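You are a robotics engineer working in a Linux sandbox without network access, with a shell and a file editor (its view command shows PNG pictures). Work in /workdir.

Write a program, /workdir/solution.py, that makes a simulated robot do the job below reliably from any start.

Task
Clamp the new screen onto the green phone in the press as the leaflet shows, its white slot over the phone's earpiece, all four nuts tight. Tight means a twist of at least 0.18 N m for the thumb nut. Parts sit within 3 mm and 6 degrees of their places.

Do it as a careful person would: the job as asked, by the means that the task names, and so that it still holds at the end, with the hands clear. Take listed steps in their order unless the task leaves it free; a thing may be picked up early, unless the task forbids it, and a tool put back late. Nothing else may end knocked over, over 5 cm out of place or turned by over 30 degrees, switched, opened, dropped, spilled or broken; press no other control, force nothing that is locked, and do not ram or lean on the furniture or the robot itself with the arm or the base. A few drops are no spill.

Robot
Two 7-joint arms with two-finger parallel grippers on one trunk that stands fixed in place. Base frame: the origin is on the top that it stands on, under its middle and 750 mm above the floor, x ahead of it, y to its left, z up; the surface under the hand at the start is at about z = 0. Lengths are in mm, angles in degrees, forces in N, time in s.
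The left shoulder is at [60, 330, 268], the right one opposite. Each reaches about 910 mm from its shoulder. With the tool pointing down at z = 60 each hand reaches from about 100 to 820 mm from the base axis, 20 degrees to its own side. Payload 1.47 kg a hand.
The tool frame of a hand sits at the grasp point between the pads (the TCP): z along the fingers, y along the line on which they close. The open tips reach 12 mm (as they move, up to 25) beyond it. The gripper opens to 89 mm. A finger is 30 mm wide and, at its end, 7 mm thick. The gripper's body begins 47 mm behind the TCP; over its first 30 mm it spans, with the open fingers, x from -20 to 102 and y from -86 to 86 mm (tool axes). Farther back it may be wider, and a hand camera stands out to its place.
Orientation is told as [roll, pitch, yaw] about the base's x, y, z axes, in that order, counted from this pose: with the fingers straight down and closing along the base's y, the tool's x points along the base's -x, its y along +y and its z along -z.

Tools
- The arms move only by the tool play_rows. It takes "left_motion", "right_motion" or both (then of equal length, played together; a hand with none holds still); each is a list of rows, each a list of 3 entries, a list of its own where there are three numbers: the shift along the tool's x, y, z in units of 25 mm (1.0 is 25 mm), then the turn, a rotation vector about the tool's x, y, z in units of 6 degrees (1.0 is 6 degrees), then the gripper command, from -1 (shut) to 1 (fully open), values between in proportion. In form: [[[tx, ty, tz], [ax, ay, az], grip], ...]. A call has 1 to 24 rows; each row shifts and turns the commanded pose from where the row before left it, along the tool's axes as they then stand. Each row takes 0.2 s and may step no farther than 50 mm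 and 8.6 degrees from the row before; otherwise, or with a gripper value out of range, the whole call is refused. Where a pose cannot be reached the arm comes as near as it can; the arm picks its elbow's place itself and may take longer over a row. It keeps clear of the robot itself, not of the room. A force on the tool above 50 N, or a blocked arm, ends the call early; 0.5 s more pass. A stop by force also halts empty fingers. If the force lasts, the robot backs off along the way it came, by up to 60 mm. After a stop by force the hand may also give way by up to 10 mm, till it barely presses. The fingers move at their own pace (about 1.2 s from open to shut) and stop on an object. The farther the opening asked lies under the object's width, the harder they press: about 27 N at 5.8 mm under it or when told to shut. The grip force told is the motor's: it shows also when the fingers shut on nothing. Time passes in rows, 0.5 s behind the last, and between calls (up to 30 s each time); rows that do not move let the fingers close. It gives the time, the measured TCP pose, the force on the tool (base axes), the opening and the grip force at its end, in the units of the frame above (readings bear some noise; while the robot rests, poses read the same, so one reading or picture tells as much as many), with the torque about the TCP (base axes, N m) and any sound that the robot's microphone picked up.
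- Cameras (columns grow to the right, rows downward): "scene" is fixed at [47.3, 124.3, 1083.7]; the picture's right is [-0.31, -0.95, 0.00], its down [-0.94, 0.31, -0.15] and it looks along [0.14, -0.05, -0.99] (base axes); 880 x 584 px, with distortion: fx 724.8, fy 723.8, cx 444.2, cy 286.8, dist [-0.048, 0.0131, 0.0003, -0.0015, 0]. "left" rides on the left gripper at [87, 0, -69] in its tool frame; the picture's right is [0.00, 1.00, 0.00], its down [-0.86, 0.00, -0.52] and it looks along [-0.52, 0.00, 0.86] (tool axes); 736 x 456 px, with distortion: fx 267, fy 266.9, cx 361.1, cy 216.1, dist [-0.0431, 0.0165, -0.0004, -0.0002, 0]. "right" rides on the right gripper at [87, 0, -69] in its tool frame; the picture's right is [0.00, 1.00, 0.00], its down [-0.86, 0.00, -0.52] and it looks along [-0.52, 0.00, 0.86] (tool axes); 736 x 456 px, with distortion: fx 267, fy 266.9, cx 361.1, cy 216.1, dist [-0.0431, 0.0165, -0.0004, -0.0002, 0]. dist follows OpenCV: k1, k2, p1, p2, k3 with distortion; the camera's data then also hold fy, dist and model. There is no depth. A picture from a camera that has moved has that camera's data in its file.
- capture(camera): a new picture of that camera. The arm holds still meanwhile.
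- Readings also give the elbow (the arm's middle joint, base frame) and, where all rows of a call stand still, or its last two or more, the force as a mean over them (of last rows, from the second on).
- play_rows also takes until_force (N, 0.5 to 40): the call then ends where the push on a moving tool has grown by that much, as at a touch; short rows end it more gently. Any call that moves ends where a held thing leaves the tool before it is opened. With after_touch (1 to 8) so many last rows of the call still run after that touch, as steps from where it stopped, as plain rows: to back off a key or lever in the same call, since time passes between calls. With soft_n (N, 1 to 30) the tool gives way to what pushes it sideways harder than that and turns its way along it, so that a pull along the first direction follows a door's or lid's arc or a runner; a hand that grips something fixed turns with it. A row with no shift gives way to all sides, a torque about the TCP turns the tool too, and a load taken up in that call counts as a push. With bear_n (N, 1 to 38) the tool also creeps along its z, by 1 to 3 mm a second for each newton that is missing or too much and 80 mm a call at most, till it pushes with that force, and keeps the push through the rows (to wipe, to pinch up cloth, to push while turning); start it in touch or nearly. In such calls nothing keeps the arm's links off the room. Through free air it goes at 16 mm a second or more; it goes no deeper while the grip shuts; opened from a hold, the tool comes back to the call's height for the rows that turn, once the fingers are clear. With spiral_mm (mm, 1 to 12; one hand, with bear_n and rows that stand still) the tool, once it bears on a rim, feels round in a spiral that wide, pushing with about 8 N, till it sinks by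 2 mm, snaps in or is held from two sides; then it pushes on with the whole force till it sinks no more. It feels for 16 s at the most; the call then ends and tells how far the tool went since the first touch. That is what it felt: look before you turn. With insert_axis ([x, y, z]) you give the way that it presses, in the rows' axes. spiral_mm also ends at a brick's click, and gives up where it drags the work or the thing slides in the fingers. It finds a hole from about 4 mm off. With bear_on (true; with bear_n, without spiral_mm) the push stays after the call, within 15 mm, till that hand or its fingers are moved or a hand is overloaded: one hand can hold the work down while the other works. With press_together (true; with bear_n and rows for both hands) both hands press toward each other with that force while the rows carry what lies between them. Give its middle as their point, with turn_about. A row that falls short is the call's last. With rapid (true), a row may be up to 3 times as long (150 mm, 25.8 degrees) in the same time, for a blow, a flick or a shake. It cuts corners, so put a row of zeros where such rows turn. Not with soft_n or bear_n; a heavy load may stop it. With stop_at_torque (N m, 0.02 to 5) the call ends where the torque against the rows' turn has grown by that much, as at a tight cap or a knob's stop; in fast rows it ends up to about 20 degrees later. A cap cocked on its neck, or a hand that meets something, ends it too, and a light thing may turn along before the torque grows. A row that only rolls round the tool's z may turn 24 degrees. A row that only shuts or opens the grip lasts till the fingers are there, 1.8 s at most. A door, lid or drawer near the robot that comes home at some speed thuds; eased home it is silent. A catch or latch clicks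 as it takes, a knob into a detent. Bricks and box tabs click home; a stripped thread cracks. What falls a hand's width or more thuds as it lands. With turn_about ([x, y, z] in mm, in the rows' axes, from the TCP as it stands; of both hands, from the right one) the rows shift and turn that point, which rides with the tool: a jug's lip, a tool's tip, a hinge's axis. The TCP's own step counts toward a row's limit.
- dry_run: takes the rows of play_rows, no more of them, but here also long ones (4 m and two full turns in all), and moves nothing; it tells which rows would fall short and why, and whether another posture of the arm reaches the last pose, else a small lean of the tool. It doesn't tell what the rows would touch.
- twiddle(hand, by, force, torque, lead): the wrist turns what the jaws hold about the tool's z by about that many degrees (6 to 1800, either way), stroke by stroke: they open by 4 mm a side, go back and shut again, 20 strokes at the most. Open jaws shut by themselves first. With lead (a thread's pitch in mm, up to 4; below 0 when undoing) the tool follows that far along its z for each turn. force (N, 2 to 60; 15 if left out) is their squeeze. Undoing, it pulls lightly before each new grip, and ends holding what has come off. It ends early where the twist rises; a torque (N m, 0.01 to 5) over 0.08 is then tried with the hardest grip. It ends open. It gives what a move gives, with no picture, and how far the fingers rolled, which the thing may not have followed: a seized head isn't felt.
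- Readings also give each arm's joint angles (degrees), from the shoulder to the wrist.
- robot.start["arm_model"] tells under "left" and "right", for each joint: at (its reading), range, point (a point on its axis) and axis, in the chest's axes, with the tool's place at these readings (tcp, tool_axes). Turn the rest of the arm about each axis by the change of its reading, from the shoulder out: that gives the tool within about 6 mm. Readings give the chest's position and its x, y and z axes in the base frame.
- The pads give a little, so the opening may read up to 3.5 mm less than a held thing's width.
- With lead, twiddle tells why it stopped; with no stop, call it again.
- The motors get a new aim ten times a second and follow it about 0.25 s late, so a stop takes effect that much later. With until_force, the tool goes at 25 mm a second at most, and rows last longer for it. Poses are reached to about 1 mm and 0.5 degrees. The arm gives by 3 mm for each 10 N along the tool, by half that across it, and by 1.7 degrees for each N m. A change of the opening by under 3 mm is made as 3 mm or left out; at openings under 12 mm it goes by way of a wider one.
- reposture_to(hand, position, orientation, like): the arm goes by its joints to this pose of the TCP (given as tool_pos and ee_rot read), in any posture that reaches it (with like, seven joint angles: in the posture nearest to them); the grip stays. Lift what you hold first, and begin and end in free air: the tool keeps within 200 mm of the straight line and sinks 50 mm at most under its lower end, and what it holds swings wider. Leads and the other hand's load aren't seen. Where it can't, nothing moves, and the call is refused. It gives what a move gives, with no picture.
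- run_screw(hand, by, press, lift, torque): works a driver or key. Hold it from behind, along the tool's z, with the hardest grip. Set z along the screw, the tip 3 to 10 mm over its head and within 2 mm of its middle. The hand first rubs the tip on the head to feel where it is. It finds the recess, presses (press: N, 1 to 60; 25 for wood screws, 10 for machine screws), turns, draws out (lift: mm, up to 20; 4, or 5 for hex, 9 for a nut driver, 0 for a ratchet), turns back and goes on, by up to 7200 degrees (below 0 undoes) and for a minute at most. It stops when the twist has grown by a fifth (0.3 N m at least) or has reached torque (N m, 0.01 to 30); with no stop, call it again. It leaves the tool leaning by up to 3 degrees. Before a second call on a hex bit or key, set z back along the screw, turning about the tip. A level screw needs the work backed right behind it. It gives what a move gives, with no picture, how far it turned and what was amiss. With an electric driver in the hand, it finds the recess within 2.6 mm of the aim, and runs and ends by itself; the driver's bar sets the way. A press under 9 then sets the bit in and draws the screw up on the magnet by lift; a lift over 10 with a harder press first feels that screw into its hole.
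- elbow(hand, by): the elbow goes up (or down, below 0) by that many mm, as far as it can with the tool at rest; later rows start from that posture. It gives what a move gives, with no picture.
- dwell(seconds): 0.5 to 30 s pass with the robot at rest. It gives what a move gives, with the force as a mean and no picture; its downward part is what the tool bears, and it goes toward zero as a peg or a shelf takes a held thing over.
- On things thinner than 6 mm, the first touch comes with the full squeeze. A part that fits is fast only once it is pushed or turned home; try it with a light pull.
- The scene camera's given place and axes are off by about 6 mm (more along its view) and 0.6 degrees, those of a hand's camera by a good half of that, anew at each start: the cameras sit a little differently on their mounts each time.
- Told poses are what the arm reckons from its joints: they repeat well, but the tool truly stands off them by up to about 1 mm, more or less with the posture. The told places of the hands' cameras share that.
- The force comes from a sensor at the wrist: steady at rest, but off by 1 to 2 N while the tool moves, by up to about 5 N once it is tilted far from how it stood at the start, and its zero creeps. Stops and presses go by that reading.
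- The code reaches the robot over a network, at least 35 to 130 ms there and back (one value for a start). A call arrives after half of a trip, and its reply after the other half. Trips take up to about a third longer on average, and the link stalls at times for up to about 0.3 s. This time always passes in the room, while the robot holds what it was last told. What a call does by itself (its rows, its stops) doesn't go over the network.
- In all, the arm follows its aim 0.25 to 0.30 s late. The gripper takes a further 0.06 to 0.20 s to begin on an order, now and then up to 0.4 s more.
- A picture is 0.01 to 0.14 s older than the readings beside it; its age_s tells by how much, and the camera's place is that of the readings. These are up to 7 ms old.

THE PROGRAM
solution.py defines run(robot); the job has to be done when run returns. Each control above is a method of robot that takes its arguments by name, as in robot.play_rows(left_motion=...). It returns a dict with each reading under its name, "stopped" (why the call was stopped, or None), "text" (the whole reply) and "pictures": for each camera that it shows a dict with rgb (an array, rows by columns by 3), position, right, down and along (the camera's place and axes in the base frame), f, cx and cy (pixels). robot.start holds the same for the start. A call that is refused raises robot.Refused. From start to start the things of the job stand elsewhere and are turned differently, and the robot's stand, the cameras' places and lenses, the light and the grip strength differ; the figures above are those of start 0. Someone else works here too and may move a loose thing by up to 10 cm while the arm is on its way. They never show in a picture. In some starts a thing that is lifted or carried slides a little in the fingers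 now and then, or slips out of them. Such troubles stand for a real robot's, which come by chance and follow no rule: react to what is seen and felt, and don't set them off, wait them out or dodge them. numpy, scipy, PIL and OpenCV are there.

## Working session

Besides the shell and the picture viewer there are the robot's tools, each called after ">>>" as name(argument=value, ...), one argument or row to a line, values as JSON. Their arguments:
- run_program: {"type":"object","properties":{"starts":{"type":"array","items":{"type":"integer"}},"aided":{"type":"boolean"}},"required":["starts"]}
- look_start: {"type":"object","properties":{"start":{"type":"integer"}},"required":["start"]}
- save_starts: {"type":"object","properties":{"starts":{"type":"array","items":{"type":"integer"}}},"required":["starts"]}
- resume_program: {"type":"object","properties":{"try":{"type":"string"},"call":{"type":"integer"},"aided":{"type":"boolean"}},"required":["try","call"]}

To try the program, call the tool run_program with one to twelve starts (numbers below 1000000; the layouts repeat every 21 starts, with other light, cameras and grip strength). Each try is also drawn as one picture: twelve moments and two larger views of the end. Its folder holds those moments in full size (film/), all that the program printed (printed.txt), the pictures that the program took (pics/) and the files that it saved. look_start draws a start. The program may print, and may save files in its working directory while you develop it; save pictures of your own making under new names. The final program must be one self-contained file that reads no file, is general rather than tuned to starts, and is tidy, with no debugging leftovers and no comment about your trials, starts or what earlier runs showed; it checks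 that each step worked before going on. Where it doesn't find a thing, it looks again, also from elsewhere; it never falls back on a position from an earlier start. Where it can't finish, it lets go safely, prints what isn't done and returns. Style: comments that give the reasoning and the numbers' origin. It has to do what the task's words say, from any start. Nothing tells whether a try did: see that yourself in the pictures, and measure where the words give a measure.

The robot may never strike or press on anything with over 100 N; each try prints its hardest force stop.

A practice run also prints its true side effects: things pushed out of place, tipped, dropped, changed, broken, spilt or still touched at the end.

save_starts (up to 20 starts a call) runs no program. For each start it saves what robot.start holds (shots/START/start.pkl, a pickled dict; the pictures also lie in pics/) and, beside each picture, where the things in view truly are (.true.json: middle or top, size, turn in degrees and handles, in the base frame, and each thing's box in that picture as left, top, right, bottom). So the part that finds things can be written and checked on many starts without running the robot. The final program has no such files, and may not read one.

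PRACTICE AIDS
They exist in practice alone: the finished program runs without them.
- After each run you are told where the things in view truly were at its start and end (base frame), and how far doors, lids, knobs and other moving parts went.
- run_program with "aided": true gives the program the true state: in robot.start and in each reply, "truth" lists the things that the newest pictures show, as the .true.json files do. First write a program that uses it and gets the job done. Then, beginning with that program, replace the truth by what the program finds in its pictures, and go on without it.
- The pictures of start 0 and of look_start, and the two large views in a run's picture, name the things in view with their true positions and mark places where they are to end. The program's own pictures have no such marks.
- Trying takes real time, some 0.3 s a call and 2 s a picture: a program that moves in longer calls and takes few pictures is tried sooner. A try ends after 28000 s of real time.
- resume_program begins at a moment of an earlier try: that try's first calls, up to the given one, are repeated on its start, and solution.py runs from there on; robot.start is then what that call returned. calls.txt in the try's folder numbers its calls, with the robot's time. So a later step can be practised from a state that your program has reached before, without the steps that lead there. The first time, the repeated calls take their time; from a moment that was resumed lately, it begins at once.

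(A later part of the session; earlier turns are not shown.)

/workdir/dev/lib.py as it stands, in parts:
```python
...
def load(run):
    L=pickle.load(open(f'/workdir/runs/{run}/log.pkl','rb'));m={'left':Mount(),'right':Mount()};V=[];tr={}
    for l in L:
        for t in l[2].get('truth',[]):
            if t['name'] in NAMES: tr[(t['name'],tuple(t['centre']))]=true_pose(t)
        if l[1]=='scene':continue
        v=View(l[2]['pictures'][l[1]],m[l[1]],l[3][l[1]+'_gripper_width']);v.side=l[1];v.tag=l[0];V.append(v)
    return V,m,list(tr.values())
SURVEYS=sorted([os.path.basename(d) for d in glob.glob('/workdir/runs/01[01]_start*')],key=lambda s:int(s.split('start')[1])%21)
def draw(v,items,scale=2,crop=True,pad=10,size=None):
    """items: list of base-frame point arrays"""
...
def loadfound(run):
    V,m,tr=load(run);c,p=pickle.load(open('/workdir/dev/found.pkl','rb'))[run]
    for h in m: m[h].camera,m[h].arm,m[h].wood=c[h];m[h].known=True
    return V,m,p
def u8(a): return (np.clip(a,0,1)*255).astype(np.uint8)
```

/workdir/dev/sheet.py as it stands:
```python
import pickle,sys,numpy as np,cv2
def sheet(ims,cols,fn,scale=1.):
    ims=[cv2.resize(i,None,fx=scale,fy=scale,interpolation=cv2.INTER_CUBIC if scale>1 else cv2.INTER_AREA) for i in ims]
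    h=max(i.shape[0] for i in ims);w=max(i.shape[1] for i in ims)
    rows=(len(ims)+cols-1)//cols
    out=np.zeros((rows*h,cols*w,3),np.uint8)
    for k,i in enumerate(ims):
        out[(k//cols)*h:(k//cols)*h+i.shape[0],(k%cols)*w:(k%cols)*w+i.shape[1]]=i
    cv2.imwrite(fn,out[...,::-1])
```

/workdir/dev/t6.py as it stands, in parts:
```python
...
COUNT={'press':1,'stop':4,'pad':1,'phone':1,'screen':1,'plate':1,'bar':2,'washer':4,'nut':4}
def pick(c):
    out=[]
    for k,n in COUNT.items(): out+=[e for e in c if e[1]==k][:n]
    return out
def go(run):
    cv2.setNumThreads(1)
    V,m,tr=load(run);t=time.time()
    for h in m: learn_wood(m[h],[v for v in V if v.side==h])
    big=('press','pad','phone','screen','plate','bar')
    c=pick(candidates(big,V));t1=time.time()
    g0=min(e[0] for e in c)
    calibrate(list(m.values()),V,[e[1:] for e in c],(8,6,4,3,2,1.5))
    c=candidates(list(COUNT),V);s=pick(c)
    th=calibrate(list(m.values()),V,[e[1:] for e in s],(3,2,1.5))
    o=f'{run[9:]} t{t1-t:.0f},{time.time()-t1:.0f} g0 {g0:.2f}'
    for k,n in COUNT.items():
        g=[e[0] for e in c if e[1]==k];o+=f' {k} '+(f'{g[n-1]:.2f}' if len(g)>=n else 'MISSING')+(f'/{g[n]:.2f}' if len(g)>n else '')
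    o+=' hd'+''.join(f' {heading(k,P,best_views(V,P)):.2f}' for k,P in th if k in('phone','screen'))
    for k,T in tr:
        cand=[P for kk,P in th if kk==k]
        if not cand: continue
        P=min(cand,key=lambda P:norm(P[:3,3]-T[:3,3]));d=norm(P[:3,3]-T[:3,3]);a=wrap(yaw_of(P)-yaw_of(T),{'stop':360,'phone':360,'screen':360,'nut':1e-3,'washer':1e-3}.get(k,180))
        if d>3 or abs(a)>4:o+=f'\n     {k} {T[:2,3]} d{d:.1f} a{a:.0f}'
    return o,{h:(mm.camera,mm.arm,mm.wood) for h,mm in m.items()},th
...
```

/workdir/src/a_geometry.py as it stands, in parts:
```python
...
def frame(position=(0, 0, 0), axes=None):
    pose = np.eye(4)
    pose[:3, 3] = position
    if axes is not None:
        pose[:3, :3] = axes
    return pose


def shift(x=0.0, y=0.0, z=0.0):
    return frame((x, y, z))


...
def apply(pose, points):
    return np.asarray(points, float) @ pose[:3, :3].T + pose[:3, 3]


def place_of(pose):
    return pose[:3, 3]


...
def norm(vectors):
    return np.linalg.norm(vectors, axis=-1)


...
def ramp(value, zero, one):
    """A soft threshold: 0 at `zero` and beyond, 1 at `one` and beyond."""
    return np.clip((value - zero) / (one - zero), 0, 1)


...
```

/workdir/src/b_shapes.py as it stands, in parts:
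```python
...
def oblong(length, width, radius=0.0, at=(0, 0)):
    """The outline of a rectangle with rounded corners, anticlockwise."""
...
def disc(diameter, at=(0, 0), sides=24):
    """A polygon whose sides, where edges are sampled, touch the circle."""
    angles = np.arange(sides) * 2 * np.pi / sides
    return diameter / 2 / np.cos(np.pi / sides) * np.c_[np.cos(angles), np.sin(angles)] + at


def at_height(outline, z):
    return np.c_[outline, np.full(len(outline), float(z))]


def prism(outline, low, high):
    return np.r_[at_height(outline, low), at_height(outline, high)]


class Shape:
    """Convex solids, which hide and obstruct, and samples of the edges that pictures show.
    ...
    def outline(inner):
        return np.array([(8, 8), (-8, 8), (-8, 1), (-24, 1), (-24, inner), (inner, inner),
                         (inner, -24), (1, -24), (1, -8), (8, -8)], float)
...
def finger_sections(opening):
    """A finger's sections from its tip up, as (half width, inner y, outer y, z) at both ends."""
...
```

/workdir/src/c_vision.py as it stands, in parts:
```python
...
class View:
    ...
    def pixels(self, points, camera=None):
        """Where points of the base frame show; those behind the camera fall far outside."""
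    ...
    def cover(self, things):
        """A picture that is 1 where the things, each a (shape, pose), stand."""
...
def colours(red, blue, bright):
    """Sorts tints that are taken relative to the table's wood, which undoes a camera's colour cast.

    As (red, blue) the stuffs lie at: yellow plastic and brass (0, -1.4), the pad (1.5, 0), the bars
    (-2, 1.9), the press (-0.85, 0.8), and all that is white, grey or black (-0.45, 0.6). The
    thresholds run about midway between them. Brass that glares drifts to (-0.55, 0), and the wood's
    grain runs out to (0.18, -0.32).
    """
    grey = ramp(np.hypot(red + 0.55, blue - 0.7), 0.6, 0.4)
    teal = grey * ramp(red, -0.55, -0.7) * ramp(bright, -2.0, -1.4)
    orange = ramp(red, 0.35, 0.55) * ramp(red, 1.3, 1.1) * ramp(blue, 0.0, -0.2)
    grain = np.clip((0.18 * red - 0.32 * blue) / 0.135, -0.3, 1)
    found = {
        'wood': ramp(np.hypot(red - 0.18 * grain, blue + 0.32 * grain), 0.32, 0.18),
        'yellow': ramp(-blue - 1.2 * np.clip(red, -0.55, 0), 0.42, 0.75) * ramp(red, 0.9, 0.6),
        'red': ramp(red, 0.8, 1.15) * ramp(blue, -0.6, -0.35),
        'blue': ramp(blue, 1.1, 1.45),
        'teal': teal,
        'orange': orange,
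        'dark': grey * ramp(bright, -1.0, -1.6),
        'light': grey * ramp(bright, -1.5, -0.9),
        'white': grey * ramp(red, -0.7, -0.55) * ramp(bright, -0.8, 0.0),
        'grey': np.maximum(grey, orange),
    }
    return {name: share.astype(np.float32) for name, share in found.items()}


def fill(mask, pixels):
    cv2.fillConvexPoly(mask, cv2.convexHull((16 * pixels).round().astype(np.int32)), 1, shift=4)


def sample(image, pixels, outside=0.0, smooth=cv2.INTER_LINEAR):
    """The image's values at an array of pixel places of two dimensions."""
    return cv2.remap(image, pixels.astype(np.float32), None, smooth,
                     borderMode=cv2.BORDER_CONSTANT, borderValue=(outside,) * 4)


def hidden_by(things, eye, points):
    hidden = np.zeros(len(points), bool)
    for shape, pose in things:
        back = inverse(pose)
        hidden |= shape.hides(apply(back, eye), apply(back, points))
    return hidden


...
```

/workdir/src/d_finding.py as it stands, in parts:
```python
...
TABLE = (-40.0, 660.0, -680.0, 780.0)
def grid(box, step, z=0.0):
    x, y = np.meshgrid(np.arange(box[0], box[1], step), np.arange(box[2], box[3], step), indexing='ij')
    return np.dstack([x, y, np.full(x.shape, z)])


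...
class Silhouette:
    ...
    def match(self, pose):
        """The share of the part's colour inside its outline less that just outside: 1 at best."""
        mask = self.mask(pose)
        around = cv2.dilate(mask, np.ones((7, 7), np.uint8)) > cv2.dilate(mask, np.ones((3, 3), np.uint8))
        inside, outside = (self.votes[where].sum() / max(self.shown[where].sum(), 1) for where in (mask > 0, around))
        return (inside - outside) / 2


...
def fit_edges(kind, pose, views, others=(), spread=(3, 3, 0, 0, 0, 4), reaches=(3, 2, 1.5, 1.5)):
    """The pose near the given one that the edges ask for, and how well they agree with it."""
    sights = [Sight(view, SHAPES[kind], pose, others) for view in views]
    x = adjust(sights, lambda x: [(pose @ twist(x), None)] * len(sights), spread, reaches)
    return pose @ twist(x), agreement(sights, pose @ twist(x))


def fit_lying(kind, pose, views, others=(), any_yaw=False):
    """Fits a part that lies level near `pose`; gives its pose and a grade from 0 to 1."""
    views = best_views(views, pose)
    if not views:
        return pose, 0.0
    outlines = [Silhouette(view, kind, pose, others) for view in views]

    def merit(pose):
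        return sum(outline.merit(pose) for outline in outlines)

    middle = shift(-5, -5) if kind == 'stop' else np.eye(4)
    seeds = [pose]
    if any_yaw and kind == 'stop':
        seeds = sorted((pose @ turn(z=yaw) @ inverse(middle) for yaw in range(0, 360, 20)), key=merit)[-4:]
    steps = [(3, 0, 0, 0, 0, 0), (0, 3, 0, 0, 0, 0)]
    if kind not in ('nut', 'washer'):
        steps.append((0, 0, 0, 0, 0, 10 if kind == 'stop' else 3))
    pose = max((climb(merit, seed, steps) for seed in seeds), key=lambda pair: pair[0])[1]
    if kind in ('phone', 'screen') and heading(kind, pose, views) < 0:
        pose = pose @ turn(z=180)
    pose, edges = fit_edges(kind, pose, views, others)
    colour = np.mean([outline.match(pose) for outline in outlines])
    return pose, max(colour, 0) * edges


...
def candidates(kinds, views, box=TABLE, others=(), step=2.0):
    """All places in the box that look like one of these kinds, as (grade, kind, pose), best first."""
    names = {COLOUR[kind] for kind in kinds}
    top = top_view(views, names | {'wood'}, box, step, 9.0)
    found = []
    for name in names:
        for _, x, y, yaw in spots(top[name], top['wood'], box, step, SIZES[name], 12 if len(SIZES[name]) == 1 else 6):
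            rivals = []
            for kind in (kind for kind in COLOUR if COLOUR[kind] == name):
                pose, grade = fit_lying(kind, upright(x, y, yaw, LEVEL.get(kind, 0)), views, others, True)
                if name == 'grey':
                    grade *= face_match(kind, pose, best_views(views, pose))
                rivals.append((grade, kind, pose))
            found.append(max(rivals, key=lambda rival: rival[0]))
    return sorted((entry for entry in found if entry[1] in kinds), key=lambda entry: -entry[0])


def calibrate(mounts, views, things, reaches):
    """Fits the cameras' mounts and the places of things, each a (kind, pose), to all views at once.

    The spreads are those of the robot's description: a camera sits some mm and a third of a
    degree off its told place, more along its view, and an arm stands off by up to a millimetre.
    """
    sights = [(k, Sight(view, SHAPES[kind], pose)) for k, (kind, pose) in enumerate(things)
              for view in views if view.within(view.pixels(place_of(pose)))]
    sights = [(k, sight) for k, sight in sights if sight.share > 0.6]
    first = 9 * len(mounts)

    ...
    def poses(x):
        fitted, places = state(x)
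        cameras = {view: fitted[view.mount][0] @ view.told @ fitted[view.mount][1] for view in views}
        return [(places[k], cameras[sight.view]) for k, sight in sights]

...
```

View /workdir/pics/s.png

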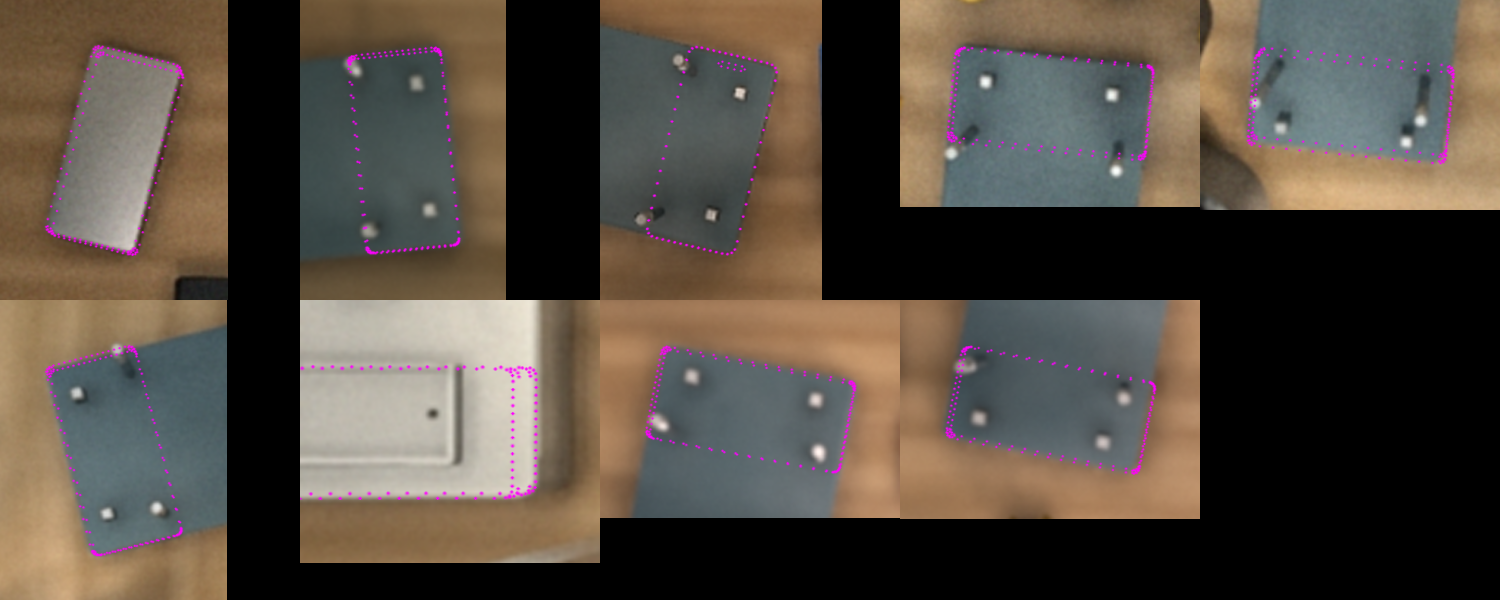

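```bash
cd /workdir/dev
python3 - <<'E'
p='/workdir/src/c_vision.py';s=open(p).read()
s=s.replace("""    found = {
        'wood': ramp(np.hypot(red - 0.18 * grain, blue + 0.32 * grain), 0.32, 0.18),""","""    found = {
        'wood': wood,""")
s=s.replace("""    grain = np.clip((0.18 * red - 0.32 * blue) / 0.135, -0.3, 1)
""","")
s=s.replace("""    grey = ramp(np.hypot(red + 0.55""","""    grain = np.clip((0.18 * red - 0.32 * blue) / 0.135, -0.3, 1)
    wood = ramp(np.hypot(red - 0.18 * grain, blue + 0.32 * grain), 0.32, 0.18)
    # Light and dark are judged against the wood nearby, since the lighting is uneven.
    bright = bright - cv2.blur(wood * bright, (101, 101)) / (cv2.blur(wood, (101, 101)) + 0.05)
    grey = ramp(np.hypot(red + 0.55""")
s=s.replace("ramp(bright, -0.8, 0.0)","ramp(bright, -0.5, 0.2)")
open(p,'w').write(s)
p='/workdir/src/d_finding.py';s=open(p).read()
s=s.replace("""    pose, edges = fit_edges(kind, pose, views, others)
    colour = np.mean([outline.match(pose) for outline in outlines])
    return pose, max(colour, 0) * edges
""","""    # Until the cameras are calibrated, their pictures disagree by more than edges can bridge.
    pose, edges = fit_edges(kind, pose, views, others) if views[0].mount.known else (pose, 1.0)
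    colour = np.mean([outline.match(pose) for outline in outlines])
    return pose, max(colour, 0) ** 2 * edges
""")
s=s.replace("""    return sorted((entry for entry in found if entry[1] in kinds), key=lambda entry: -entry[0])
""","""    return sorted((entry for entry in found if entry[1] in kinds), key=lambda entry: -entry[0])


def choose(found, wanted, least=0.15):
    \"\"\"The best candidates, as many of each kind as `wanted` says and none on top of another.\"\"\"
    chosen = []
    for grade, kind, pose in sorted(found, key=lambda entry: entry[1] != 'press'):
        above = place_of(pose)[None] * (1, 1, 0)
        if (grade > least and sum(kind == taken for taken, _ in chosen) < wanted.get(kind, 0)
                and not hidden_by([(SHAPES[k], p) for k, p in chosen], above[0] + (0, 0, 500), above).any()):
            chosen.append((kind, pose))
    return chosen
""")
open(p,'w').write(s)
p='t6.py';s=open(p).read()
s=s.replace("c=pick(candidates(big,V));t1=time.time()\n    g0=min(e[0] for e in c)\n    calibrate(list(m.values()),V,[e[1:] for e in c],","c=choose(candidates(big,V),COUNT,.3);t1=time.time()\n    g0=len(c)\n    calibrate(list(m.values()),V,c,")
s=s.replace("s=pick(c)","s=choose(c,COUNT)").replace("[e[1:] for e in s]","s")
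s=s.replace("    for k,n in COUNT.items():\n        g=[e[0] for e in c if e[1]==k];o+=","    PP=[T for k,T in s if k=='press'][0]\n    for k,n in COUNT.items():\n        g=[e[0] for e in c if e[1]==k and (k=='press' or norm(e[2][:2,3]-PP[:2,3])>75)];o+=")
s=s.replace("    o+=' hd'","    if 0:o+=' hd'")
open(p,'w').write(s)
E
cat > ../src/e_room.py <<'E'


# --------------------------------------------------------------------------------------
# The room that is free: a map of heights over the table.
# --------------------------------------------------------------------------------------

CELL = 2.0
CELLS = grid(TABLE, CELL)
# What can't be seen over counts as this tall: the leaflet's top, the tallest thing within reach.
TALL = 265.0
# The camera mast, measured in the pictures: a round foot, and a plate on it that points ahead.
MAST = (Shape().solid(prism(disc(100), 0, 95)).solid(prism(oblong(170, 54, at=(-17, 0)), 0, 125))
        .solid(prism(oblong(60, 44, at=(-20, 0)), 0, TALL)))
# An arm's foot: a thin flange under a column.
FOOT = Shape().solid(prism(disc(128), 0, 14)).solid(prism(disc(96), 0, TALL))


def cells_of(points):
    return (points[..., :2] - (TABLE[0], TABLE[2])) / CELL


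def stamp(heights, things):
    """A copy of the map with the things, each a (shape, pose), standing on it."""
    heights = heights.copy()
    for shape, pose in things:
        for corners in shape.corners:
            points, mask = apply(pose, corners), np.zeros(heights.shape, np.uint8)
            fill(mask, cells_of(points)[:, ::-1])
            np.maximum(heights, mask * np.float32(points[:, 2].max()), out=heights)
    return heights


def carve(views, things):
    """The heights of whatever else stands on the table, the things being known.

    A point is free if some view sees bare wood or a known thing through it. That never makes
    anything too low, but makes wide things too tall.
    """
    clear = [view.open_view * np.maximum(view.colour('wood'), cv2.dilate(view.cover(things), np.ones((5, 5))))
             for view in views]
    levels = (2, 10, 20, 32, 46, 62, 80, 100, 125, 155, 190, 225, TALL)
    heights, solid = np.zeros(CELLS.shape[:2], np.float32), True
    for low, high in zip(levels, levels[1:]):
        seen = [sample(image, view.pixels(CELLS + (0, 0, low))) for view, image in zip(views, clear)]
        solid = solid & (np.max(seen, 0) < 0.9)
        heights[solid] = high
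    # Specks under 6 mm across are the wood's grain and the rims of known things.
    return cv2.morphologyEx(heights, cv2.MORPH_OPEN, np.ones((3, 3)))


def lean_leaflets(heights):
    """Cuts the leaflets down to their true shape: from a long straight foot they lean back at 60 degrees."""
    x = CELLS[:, 0, 0]
    deep = ndimage.minimum_filter1d(heights > 0, 50, axis=0, origin=-25) & (x > 400)[:, None]
    front = np.where(deep.any(0), x[deep.argmax(0)], 0)
    usual = ndimage.median_filter(front, 101)
    runs, count = ndimage.label((abs(front - usual) <= 6) & (front > 410))
    for run in range(1, count + 1):
        columns = np.flatnonzero(runs == run)
        if len(columns) * CELL > 100:
            span = slice(max(columns[0] - 8, 0), columns[-1] + 9)
            foot = front[columns].min()
            slope = np.where(x < foot, TALL, 8 + np.tan(np.radians(60)) * (x - foot))
            heights[:, span] = np.minimum(heights[:, span], slope[:, None])
    return heights


def widen(heights, by):
    size = 2 * int(round(by / CELL)) + 1
    return cv2.dilate(heights, cv2.getStructuringElement(cv2.MORPH_ELLIPSE, (size, size)))


def lattice(xs, ys, zs):
    return np.array(list(itertools.product(xs, ys, zs)), float)


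@functools.lru_cache(maxsize=None)
def hand_points(opening):
    """Points on the fingers' ends, and on the rest of the hand and the wrist, in the tool frame."""
    tips, rest = [], []
    for k, (low, high) in enumerate(finger_sections(opening)):
        for share in (0, 0.5):
            half, inner, outer, z = np.add(low, share * np.subtract(high, low))
            ys = np.linspace(inner, outer, 3 if k < 2 else 4)
            (tips if k < 2 else rest).append(lattice(np.linspace(-half, half, 7 if k < 2 else 3), np.r_[ys, -ys], [z]))
    rest.append(lattice(np.linspace(-36, 36, 5), np.linspace(-52, 52, 7), (-47, -100, -150)))
    rest.append(lattice(np.linspace(50, 104, 4), (-22, 0, 22), (-50, -95)))
    rest += [at_height(disc(84, sides=12), z) for z in (-190, -230, -270)]
    return np.concatenate(tips), np.concatenate(rest)


def underside(kind):
    """Points on a part, near enough to each other that no stud on the widened map gets between them."""
    corners = np.concatenate(SHAPES[kind].corners)
    low, high = corners.min(0), corners.max(0)
    return lattice(*(np.linspace(a, b, int((b - a) / 18) + 2) for a, b in zip(low, high)))


class Room:
    """Tells how far a hand is from what stands on the table."""

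    def __init__(self, heights):
        self.near, self.wide = widen(heights, 2), widen(heights, 10)

    def headroom(self, heights, points, poses):
        """For each pose, how far the points stay above the map; below 0 they are in something."""
        places = points @ np.swapaxes(poses[:, :3, :3], 1, 2) + poses[:, None, :3, 3]
        cells = np.clip(cells_of(places).round().astype(int), 0, np.array(heights.shape) - 1)
        return (places[..., 2] - heights[cells[..., 0], cells[..., 1]]).min(1)

    def fits(self, poses, opening):
        """Whether a hand can come straight down to these poses: the fingers closely, the rest with room."""
        tips, rest = hand_points(round(opening))
        return (self.headroom(self.near, tips, poses) > -0.5) & (self.headroom(self.wide, rest, poses) > 4)

    def clearance(self, poses, opening, load=np.zeros((0, 3))):
        """The headroom of a travelling hand, with the points of its load."""
        return self.headroom(self.wide, np.concatenate([*hand_points(round(opening)), load]), poses)
E
cat > t10.py <<'E'
from lib import *
import time
ims=[]
for i in (0,12,17,3,9,15):
    V,m,p=loadfound(SURVEYS[i]);t=time.time()
    fixed=[(MAST,np.eye(4)),(FOOT,shift(60,330)),(FOOT,shift(60,-330))]
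    H=lean_leaflets(carve(V,[(SHAPES[k],T) for k,T in p]+fixed));H=stamp(H,fixed+[(SHAPES[k],T) for k,T in p]);print(time.time()-t)
    im=cv2.applyColorMap(u8(np.sqrt(H/265)),cv2.COLORMAP_TURBO)[...,::-1];ims.append(np.ascontiguousarray(im[::-1,::-1]))
sheet(ims,2,'/workdir/pics/s.png',1.15)
E
export OMP_NUM_THREADS=1; python3 t6.py | cut -c1-150; python3 t10.py
```

```text
21 t4,7 g0 7.00 press 0.58 stop 0.59 pad 0.72 phone 0.54 screen 0.79/0.00 plate 0.69 bar 0.66 washer 0.62/0.04 nut 0.66
22 t4,7 g0 7.00 press 0.60 stop 0.49 pad 0.64 phone 0.54 screen 0.72 plate 0.80/0.03 bar 0.59 washer 0.56/0.07 nut 0.58
2 t4,7 g0 7.00 press 0.58 stop 0.50 pad 0.71 phone 0.52/0.03 screen 0.72 plate 0.70 bar 0.65 washer 0.56/0.07 nut 0.64
3 t4,7 g0 7.00 press 0.63 stop 0.52 pad 0.66 phone 0.49 screen 0.81 plate 0.68/0.03 bar 0.59 washer 0.54/0.06 nut 0.63
4 t4,7 g0 7.00 press 0.55 stop 0.45 pad 0.69 phone 0.49 screen 0.71 plate 0.49/0.01 bar 0.59 washer 0.42/0.04 nut 0.25
5 t4,6 g0 6.00 press 0.56 stop 0.51 pad 0.70 phone 0.55 screen 0.78 plate 0.74/0.00 bar 0.62 washer 0.58/0.05 nut 0.55
6 t4,7 g0 7.00 press 0.59 stop 0.51 pad 0.68 phone 0.55 screen 0.75 plate 0.79/0.01 bar 0.60 washer 0.63/0.06 nut 0.61
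     pad [ 464. -100.] d3.2 a0
7 t4,6 g0 6.00 press 0.56 stop 0.44 pad 0.70 phone 0.53 screen 0.75 plate 0.79/0.02 bar 0.60 washer 0.64/0.05 nut 0.58
8 t3,6 g0 7.00 press 0.61 stop 0.47 pad 0.61 phone 0.48/0.02 screen 0.84 plate 0.77 bar 0.65 washer 0.64/0.05 nut 0.64
9 t4,7 g0 7.00 press 0.61 stop 0.57 pad 0.68 phone 0.56 screen 0.74/0.01 plate 0.72 bar 0.62/0.06 washer 0.57/0.07 nut 0.67
10 t4,6 g0 7.00 press 0.61 stop 0.36 pad 0.72 phone 0.55 screen 0.82/0.00 plate 0.71 bar 0.66/0.03 washer 0.58/0.31 nut 0.43
11 t4,7 g0 7.00 press 0.56 stop 0.60 pad 0.71 phone 0.51 screen 0.66 plate 0.71/0.17 bar 0.62 washer 0.57/0.08 nut 0.46
33 t4,6 g0 5.00 press 0.57 stop 0.48 pad 0.53 phone 0.47 screen 0.76 plate 0.68/0.08 bar 0.59 washer 0.54/0.09 nut 0.42
13 t4,6 g0 7.00 press 0.56 stop 0.48 pad 0.60 phone 0.45 screen 0.70/0.01 plate 0.70 bar 0.60 washer 0.62/0.07 nut 0.57
14 t3,7 g0 7.00 press 0.65 stop 0.52 pad 0.72 phone 0.35 screen 0.57/0.02 plate 0.74 bar 0.62 washer 0.53/0.07 nut 0.68
15 t4,7 g0 7.00 press 0.57 stop 0.56 pad 0.73 phone 0.52/0.02 screen 0.83 plate 0.81 bar 0.63 washer 0.64/0.06 nut 0.58
16 t3,6 g0 7.00 press 0.63 stop 0.49 pad 0.79 phone 0.55 screen 0.80/0.02 plate 0.72 bar 0.65/0.04 washer 0.57/0.07 nut 0.64
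17 t4,6 g0 7.00 press 0.56 stop 0.53 pad 0.75 phone 0.58 screen 0.69/0.01 plate 0.76 bar 0.63 washer 0.57/0.05 nut 0.64
18 t3,6 g0 7.00 press 0.61 stop 0.45 pad 0.73 phone 0.49 screen 0.77 plate 0.78/0.04 bar 0.66 washer 0.49/0.05 nut 0.64
19 t4,7 g0 7.00 press 0.59 stop 0.48 pad 0.71 phone 0.47 screen 0.74/0.02 plate 0.78 bar 0.67/0.02 washer 0.60/0.07 nut 0.60
20 t3,7 g0 7.00 press 0.57 stop 0.56 pad 0.67 phone 0.51 screen 0.79/0.00 plate 0.78 bar 0.66 washer 0.64/0.06 nut 0.64
1.7001802921295166
1.331218957901001
1.3565642833709717
1.2671122550964355
1.5544655323028564
1.2809059619903564
```

View /workdir/pics/s.png

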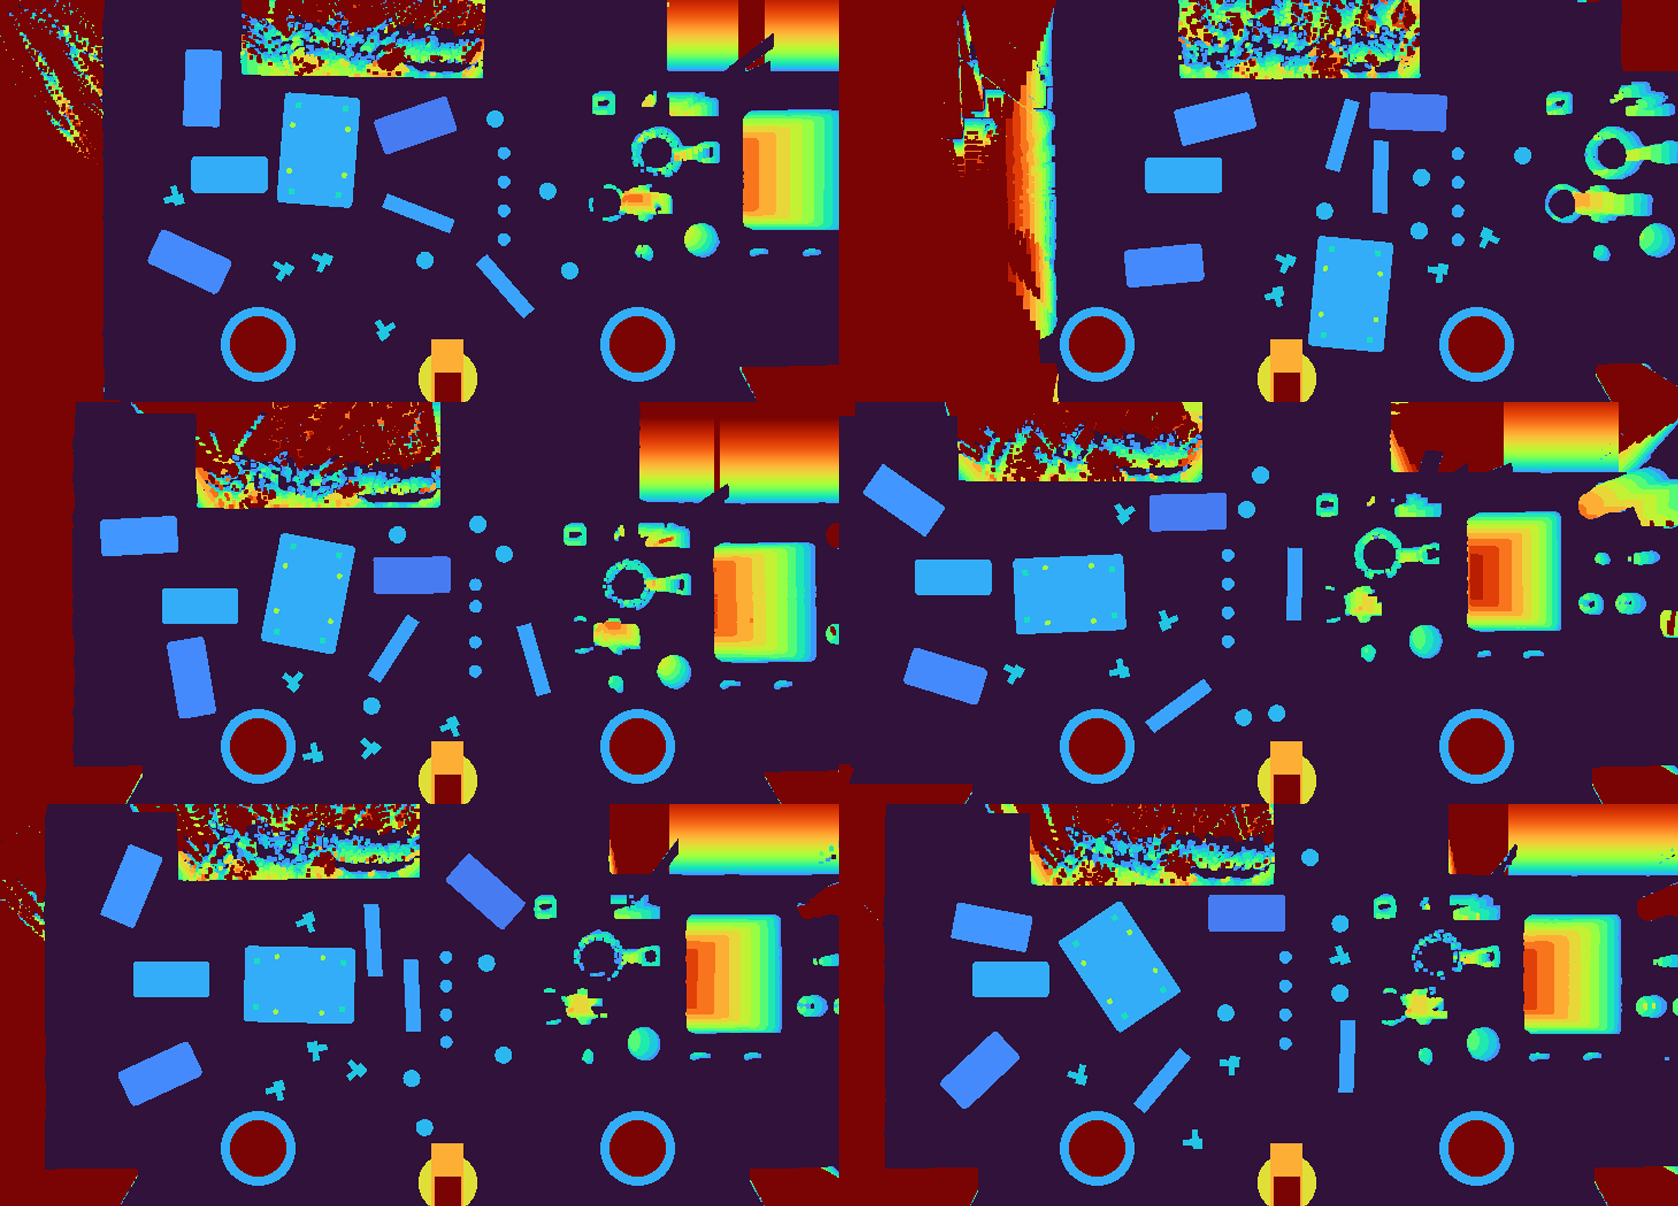

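```bash
cd /workdir/dev; python3 - <<'E'
p='/workdir/src/e_room.py';s=open(p).read()
a=s.index('def carve(');b=s.index('def lean_leaflets')
s=s[:a]+'''def carve(views, things):
    """The heights of whatever else stands on the table, the things being known.

    A point is free if views see bare wood or a known thing through it. This errs on the tall side.
    """
    clear = []
    for view in views:
        bare = np.maximum(view.colour('wood') > 0.8, cv2.dilate(view.cover(things), np.ones((7, 7))))
        # Small patches don't count: print and shiny metal can have the wood's colour too.
        clear.append(view.open_view * cv2.morphologyEx(bare, cv2.MORPH_OPEN, np.ones((11, 11))))
    levels = (2, 20, 32, 46, 62, 80, 100, 125, 155, 190, 225, TALL)
    heights, solid = np.zeros(CELLS.shape[:2], np.float32), True
    for low, high in zip(levels, levels[1:]):
        votes = sum(sample(image, view.pixels(CELLS + (0, 0, low))) for view, image in zip(views, clear))
        solid = solid & (votes < (0.9 if low == levels[0] else 1.9))
        heights[solid] = high
    return heights


'''+s[b:]
s=s.replace("""    deep = ndimage.minimum_filter1d(heights > 0, 50, axis=0, origin=-25) & (x > 400)[:, None]""","""    deep = ndimage.minimum_filter1d(heights > 0, 40, axis=0, origin=-20) & (x > 400)[:, None]""")
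s=s.replace("""            slope = np.where(x < foot, TALL, 8 + np.tan(np.radians(60)) * (x - foot))
            heights[:, span] = np.minimum(heights[:, span], slope[:, None])""","""            heights[x >= foot, span] = np.minimum(8 + np.tan(np.radians(60)) * (x[x >= foot, None] - foot), TALL)""")
open(p,'w').write(s)
E
sed -i 's/for k,T in p\]+fixed));H/for k,T in p]));H[stamp(0*H,fixed)>0]=0;H/' t10.py; python3 t10.py
```

```text
1.522172451019287
1.0989508628845215
1.12752366065979
1.0516560077667236
1.4260637760162354
1.1176931858062744
```

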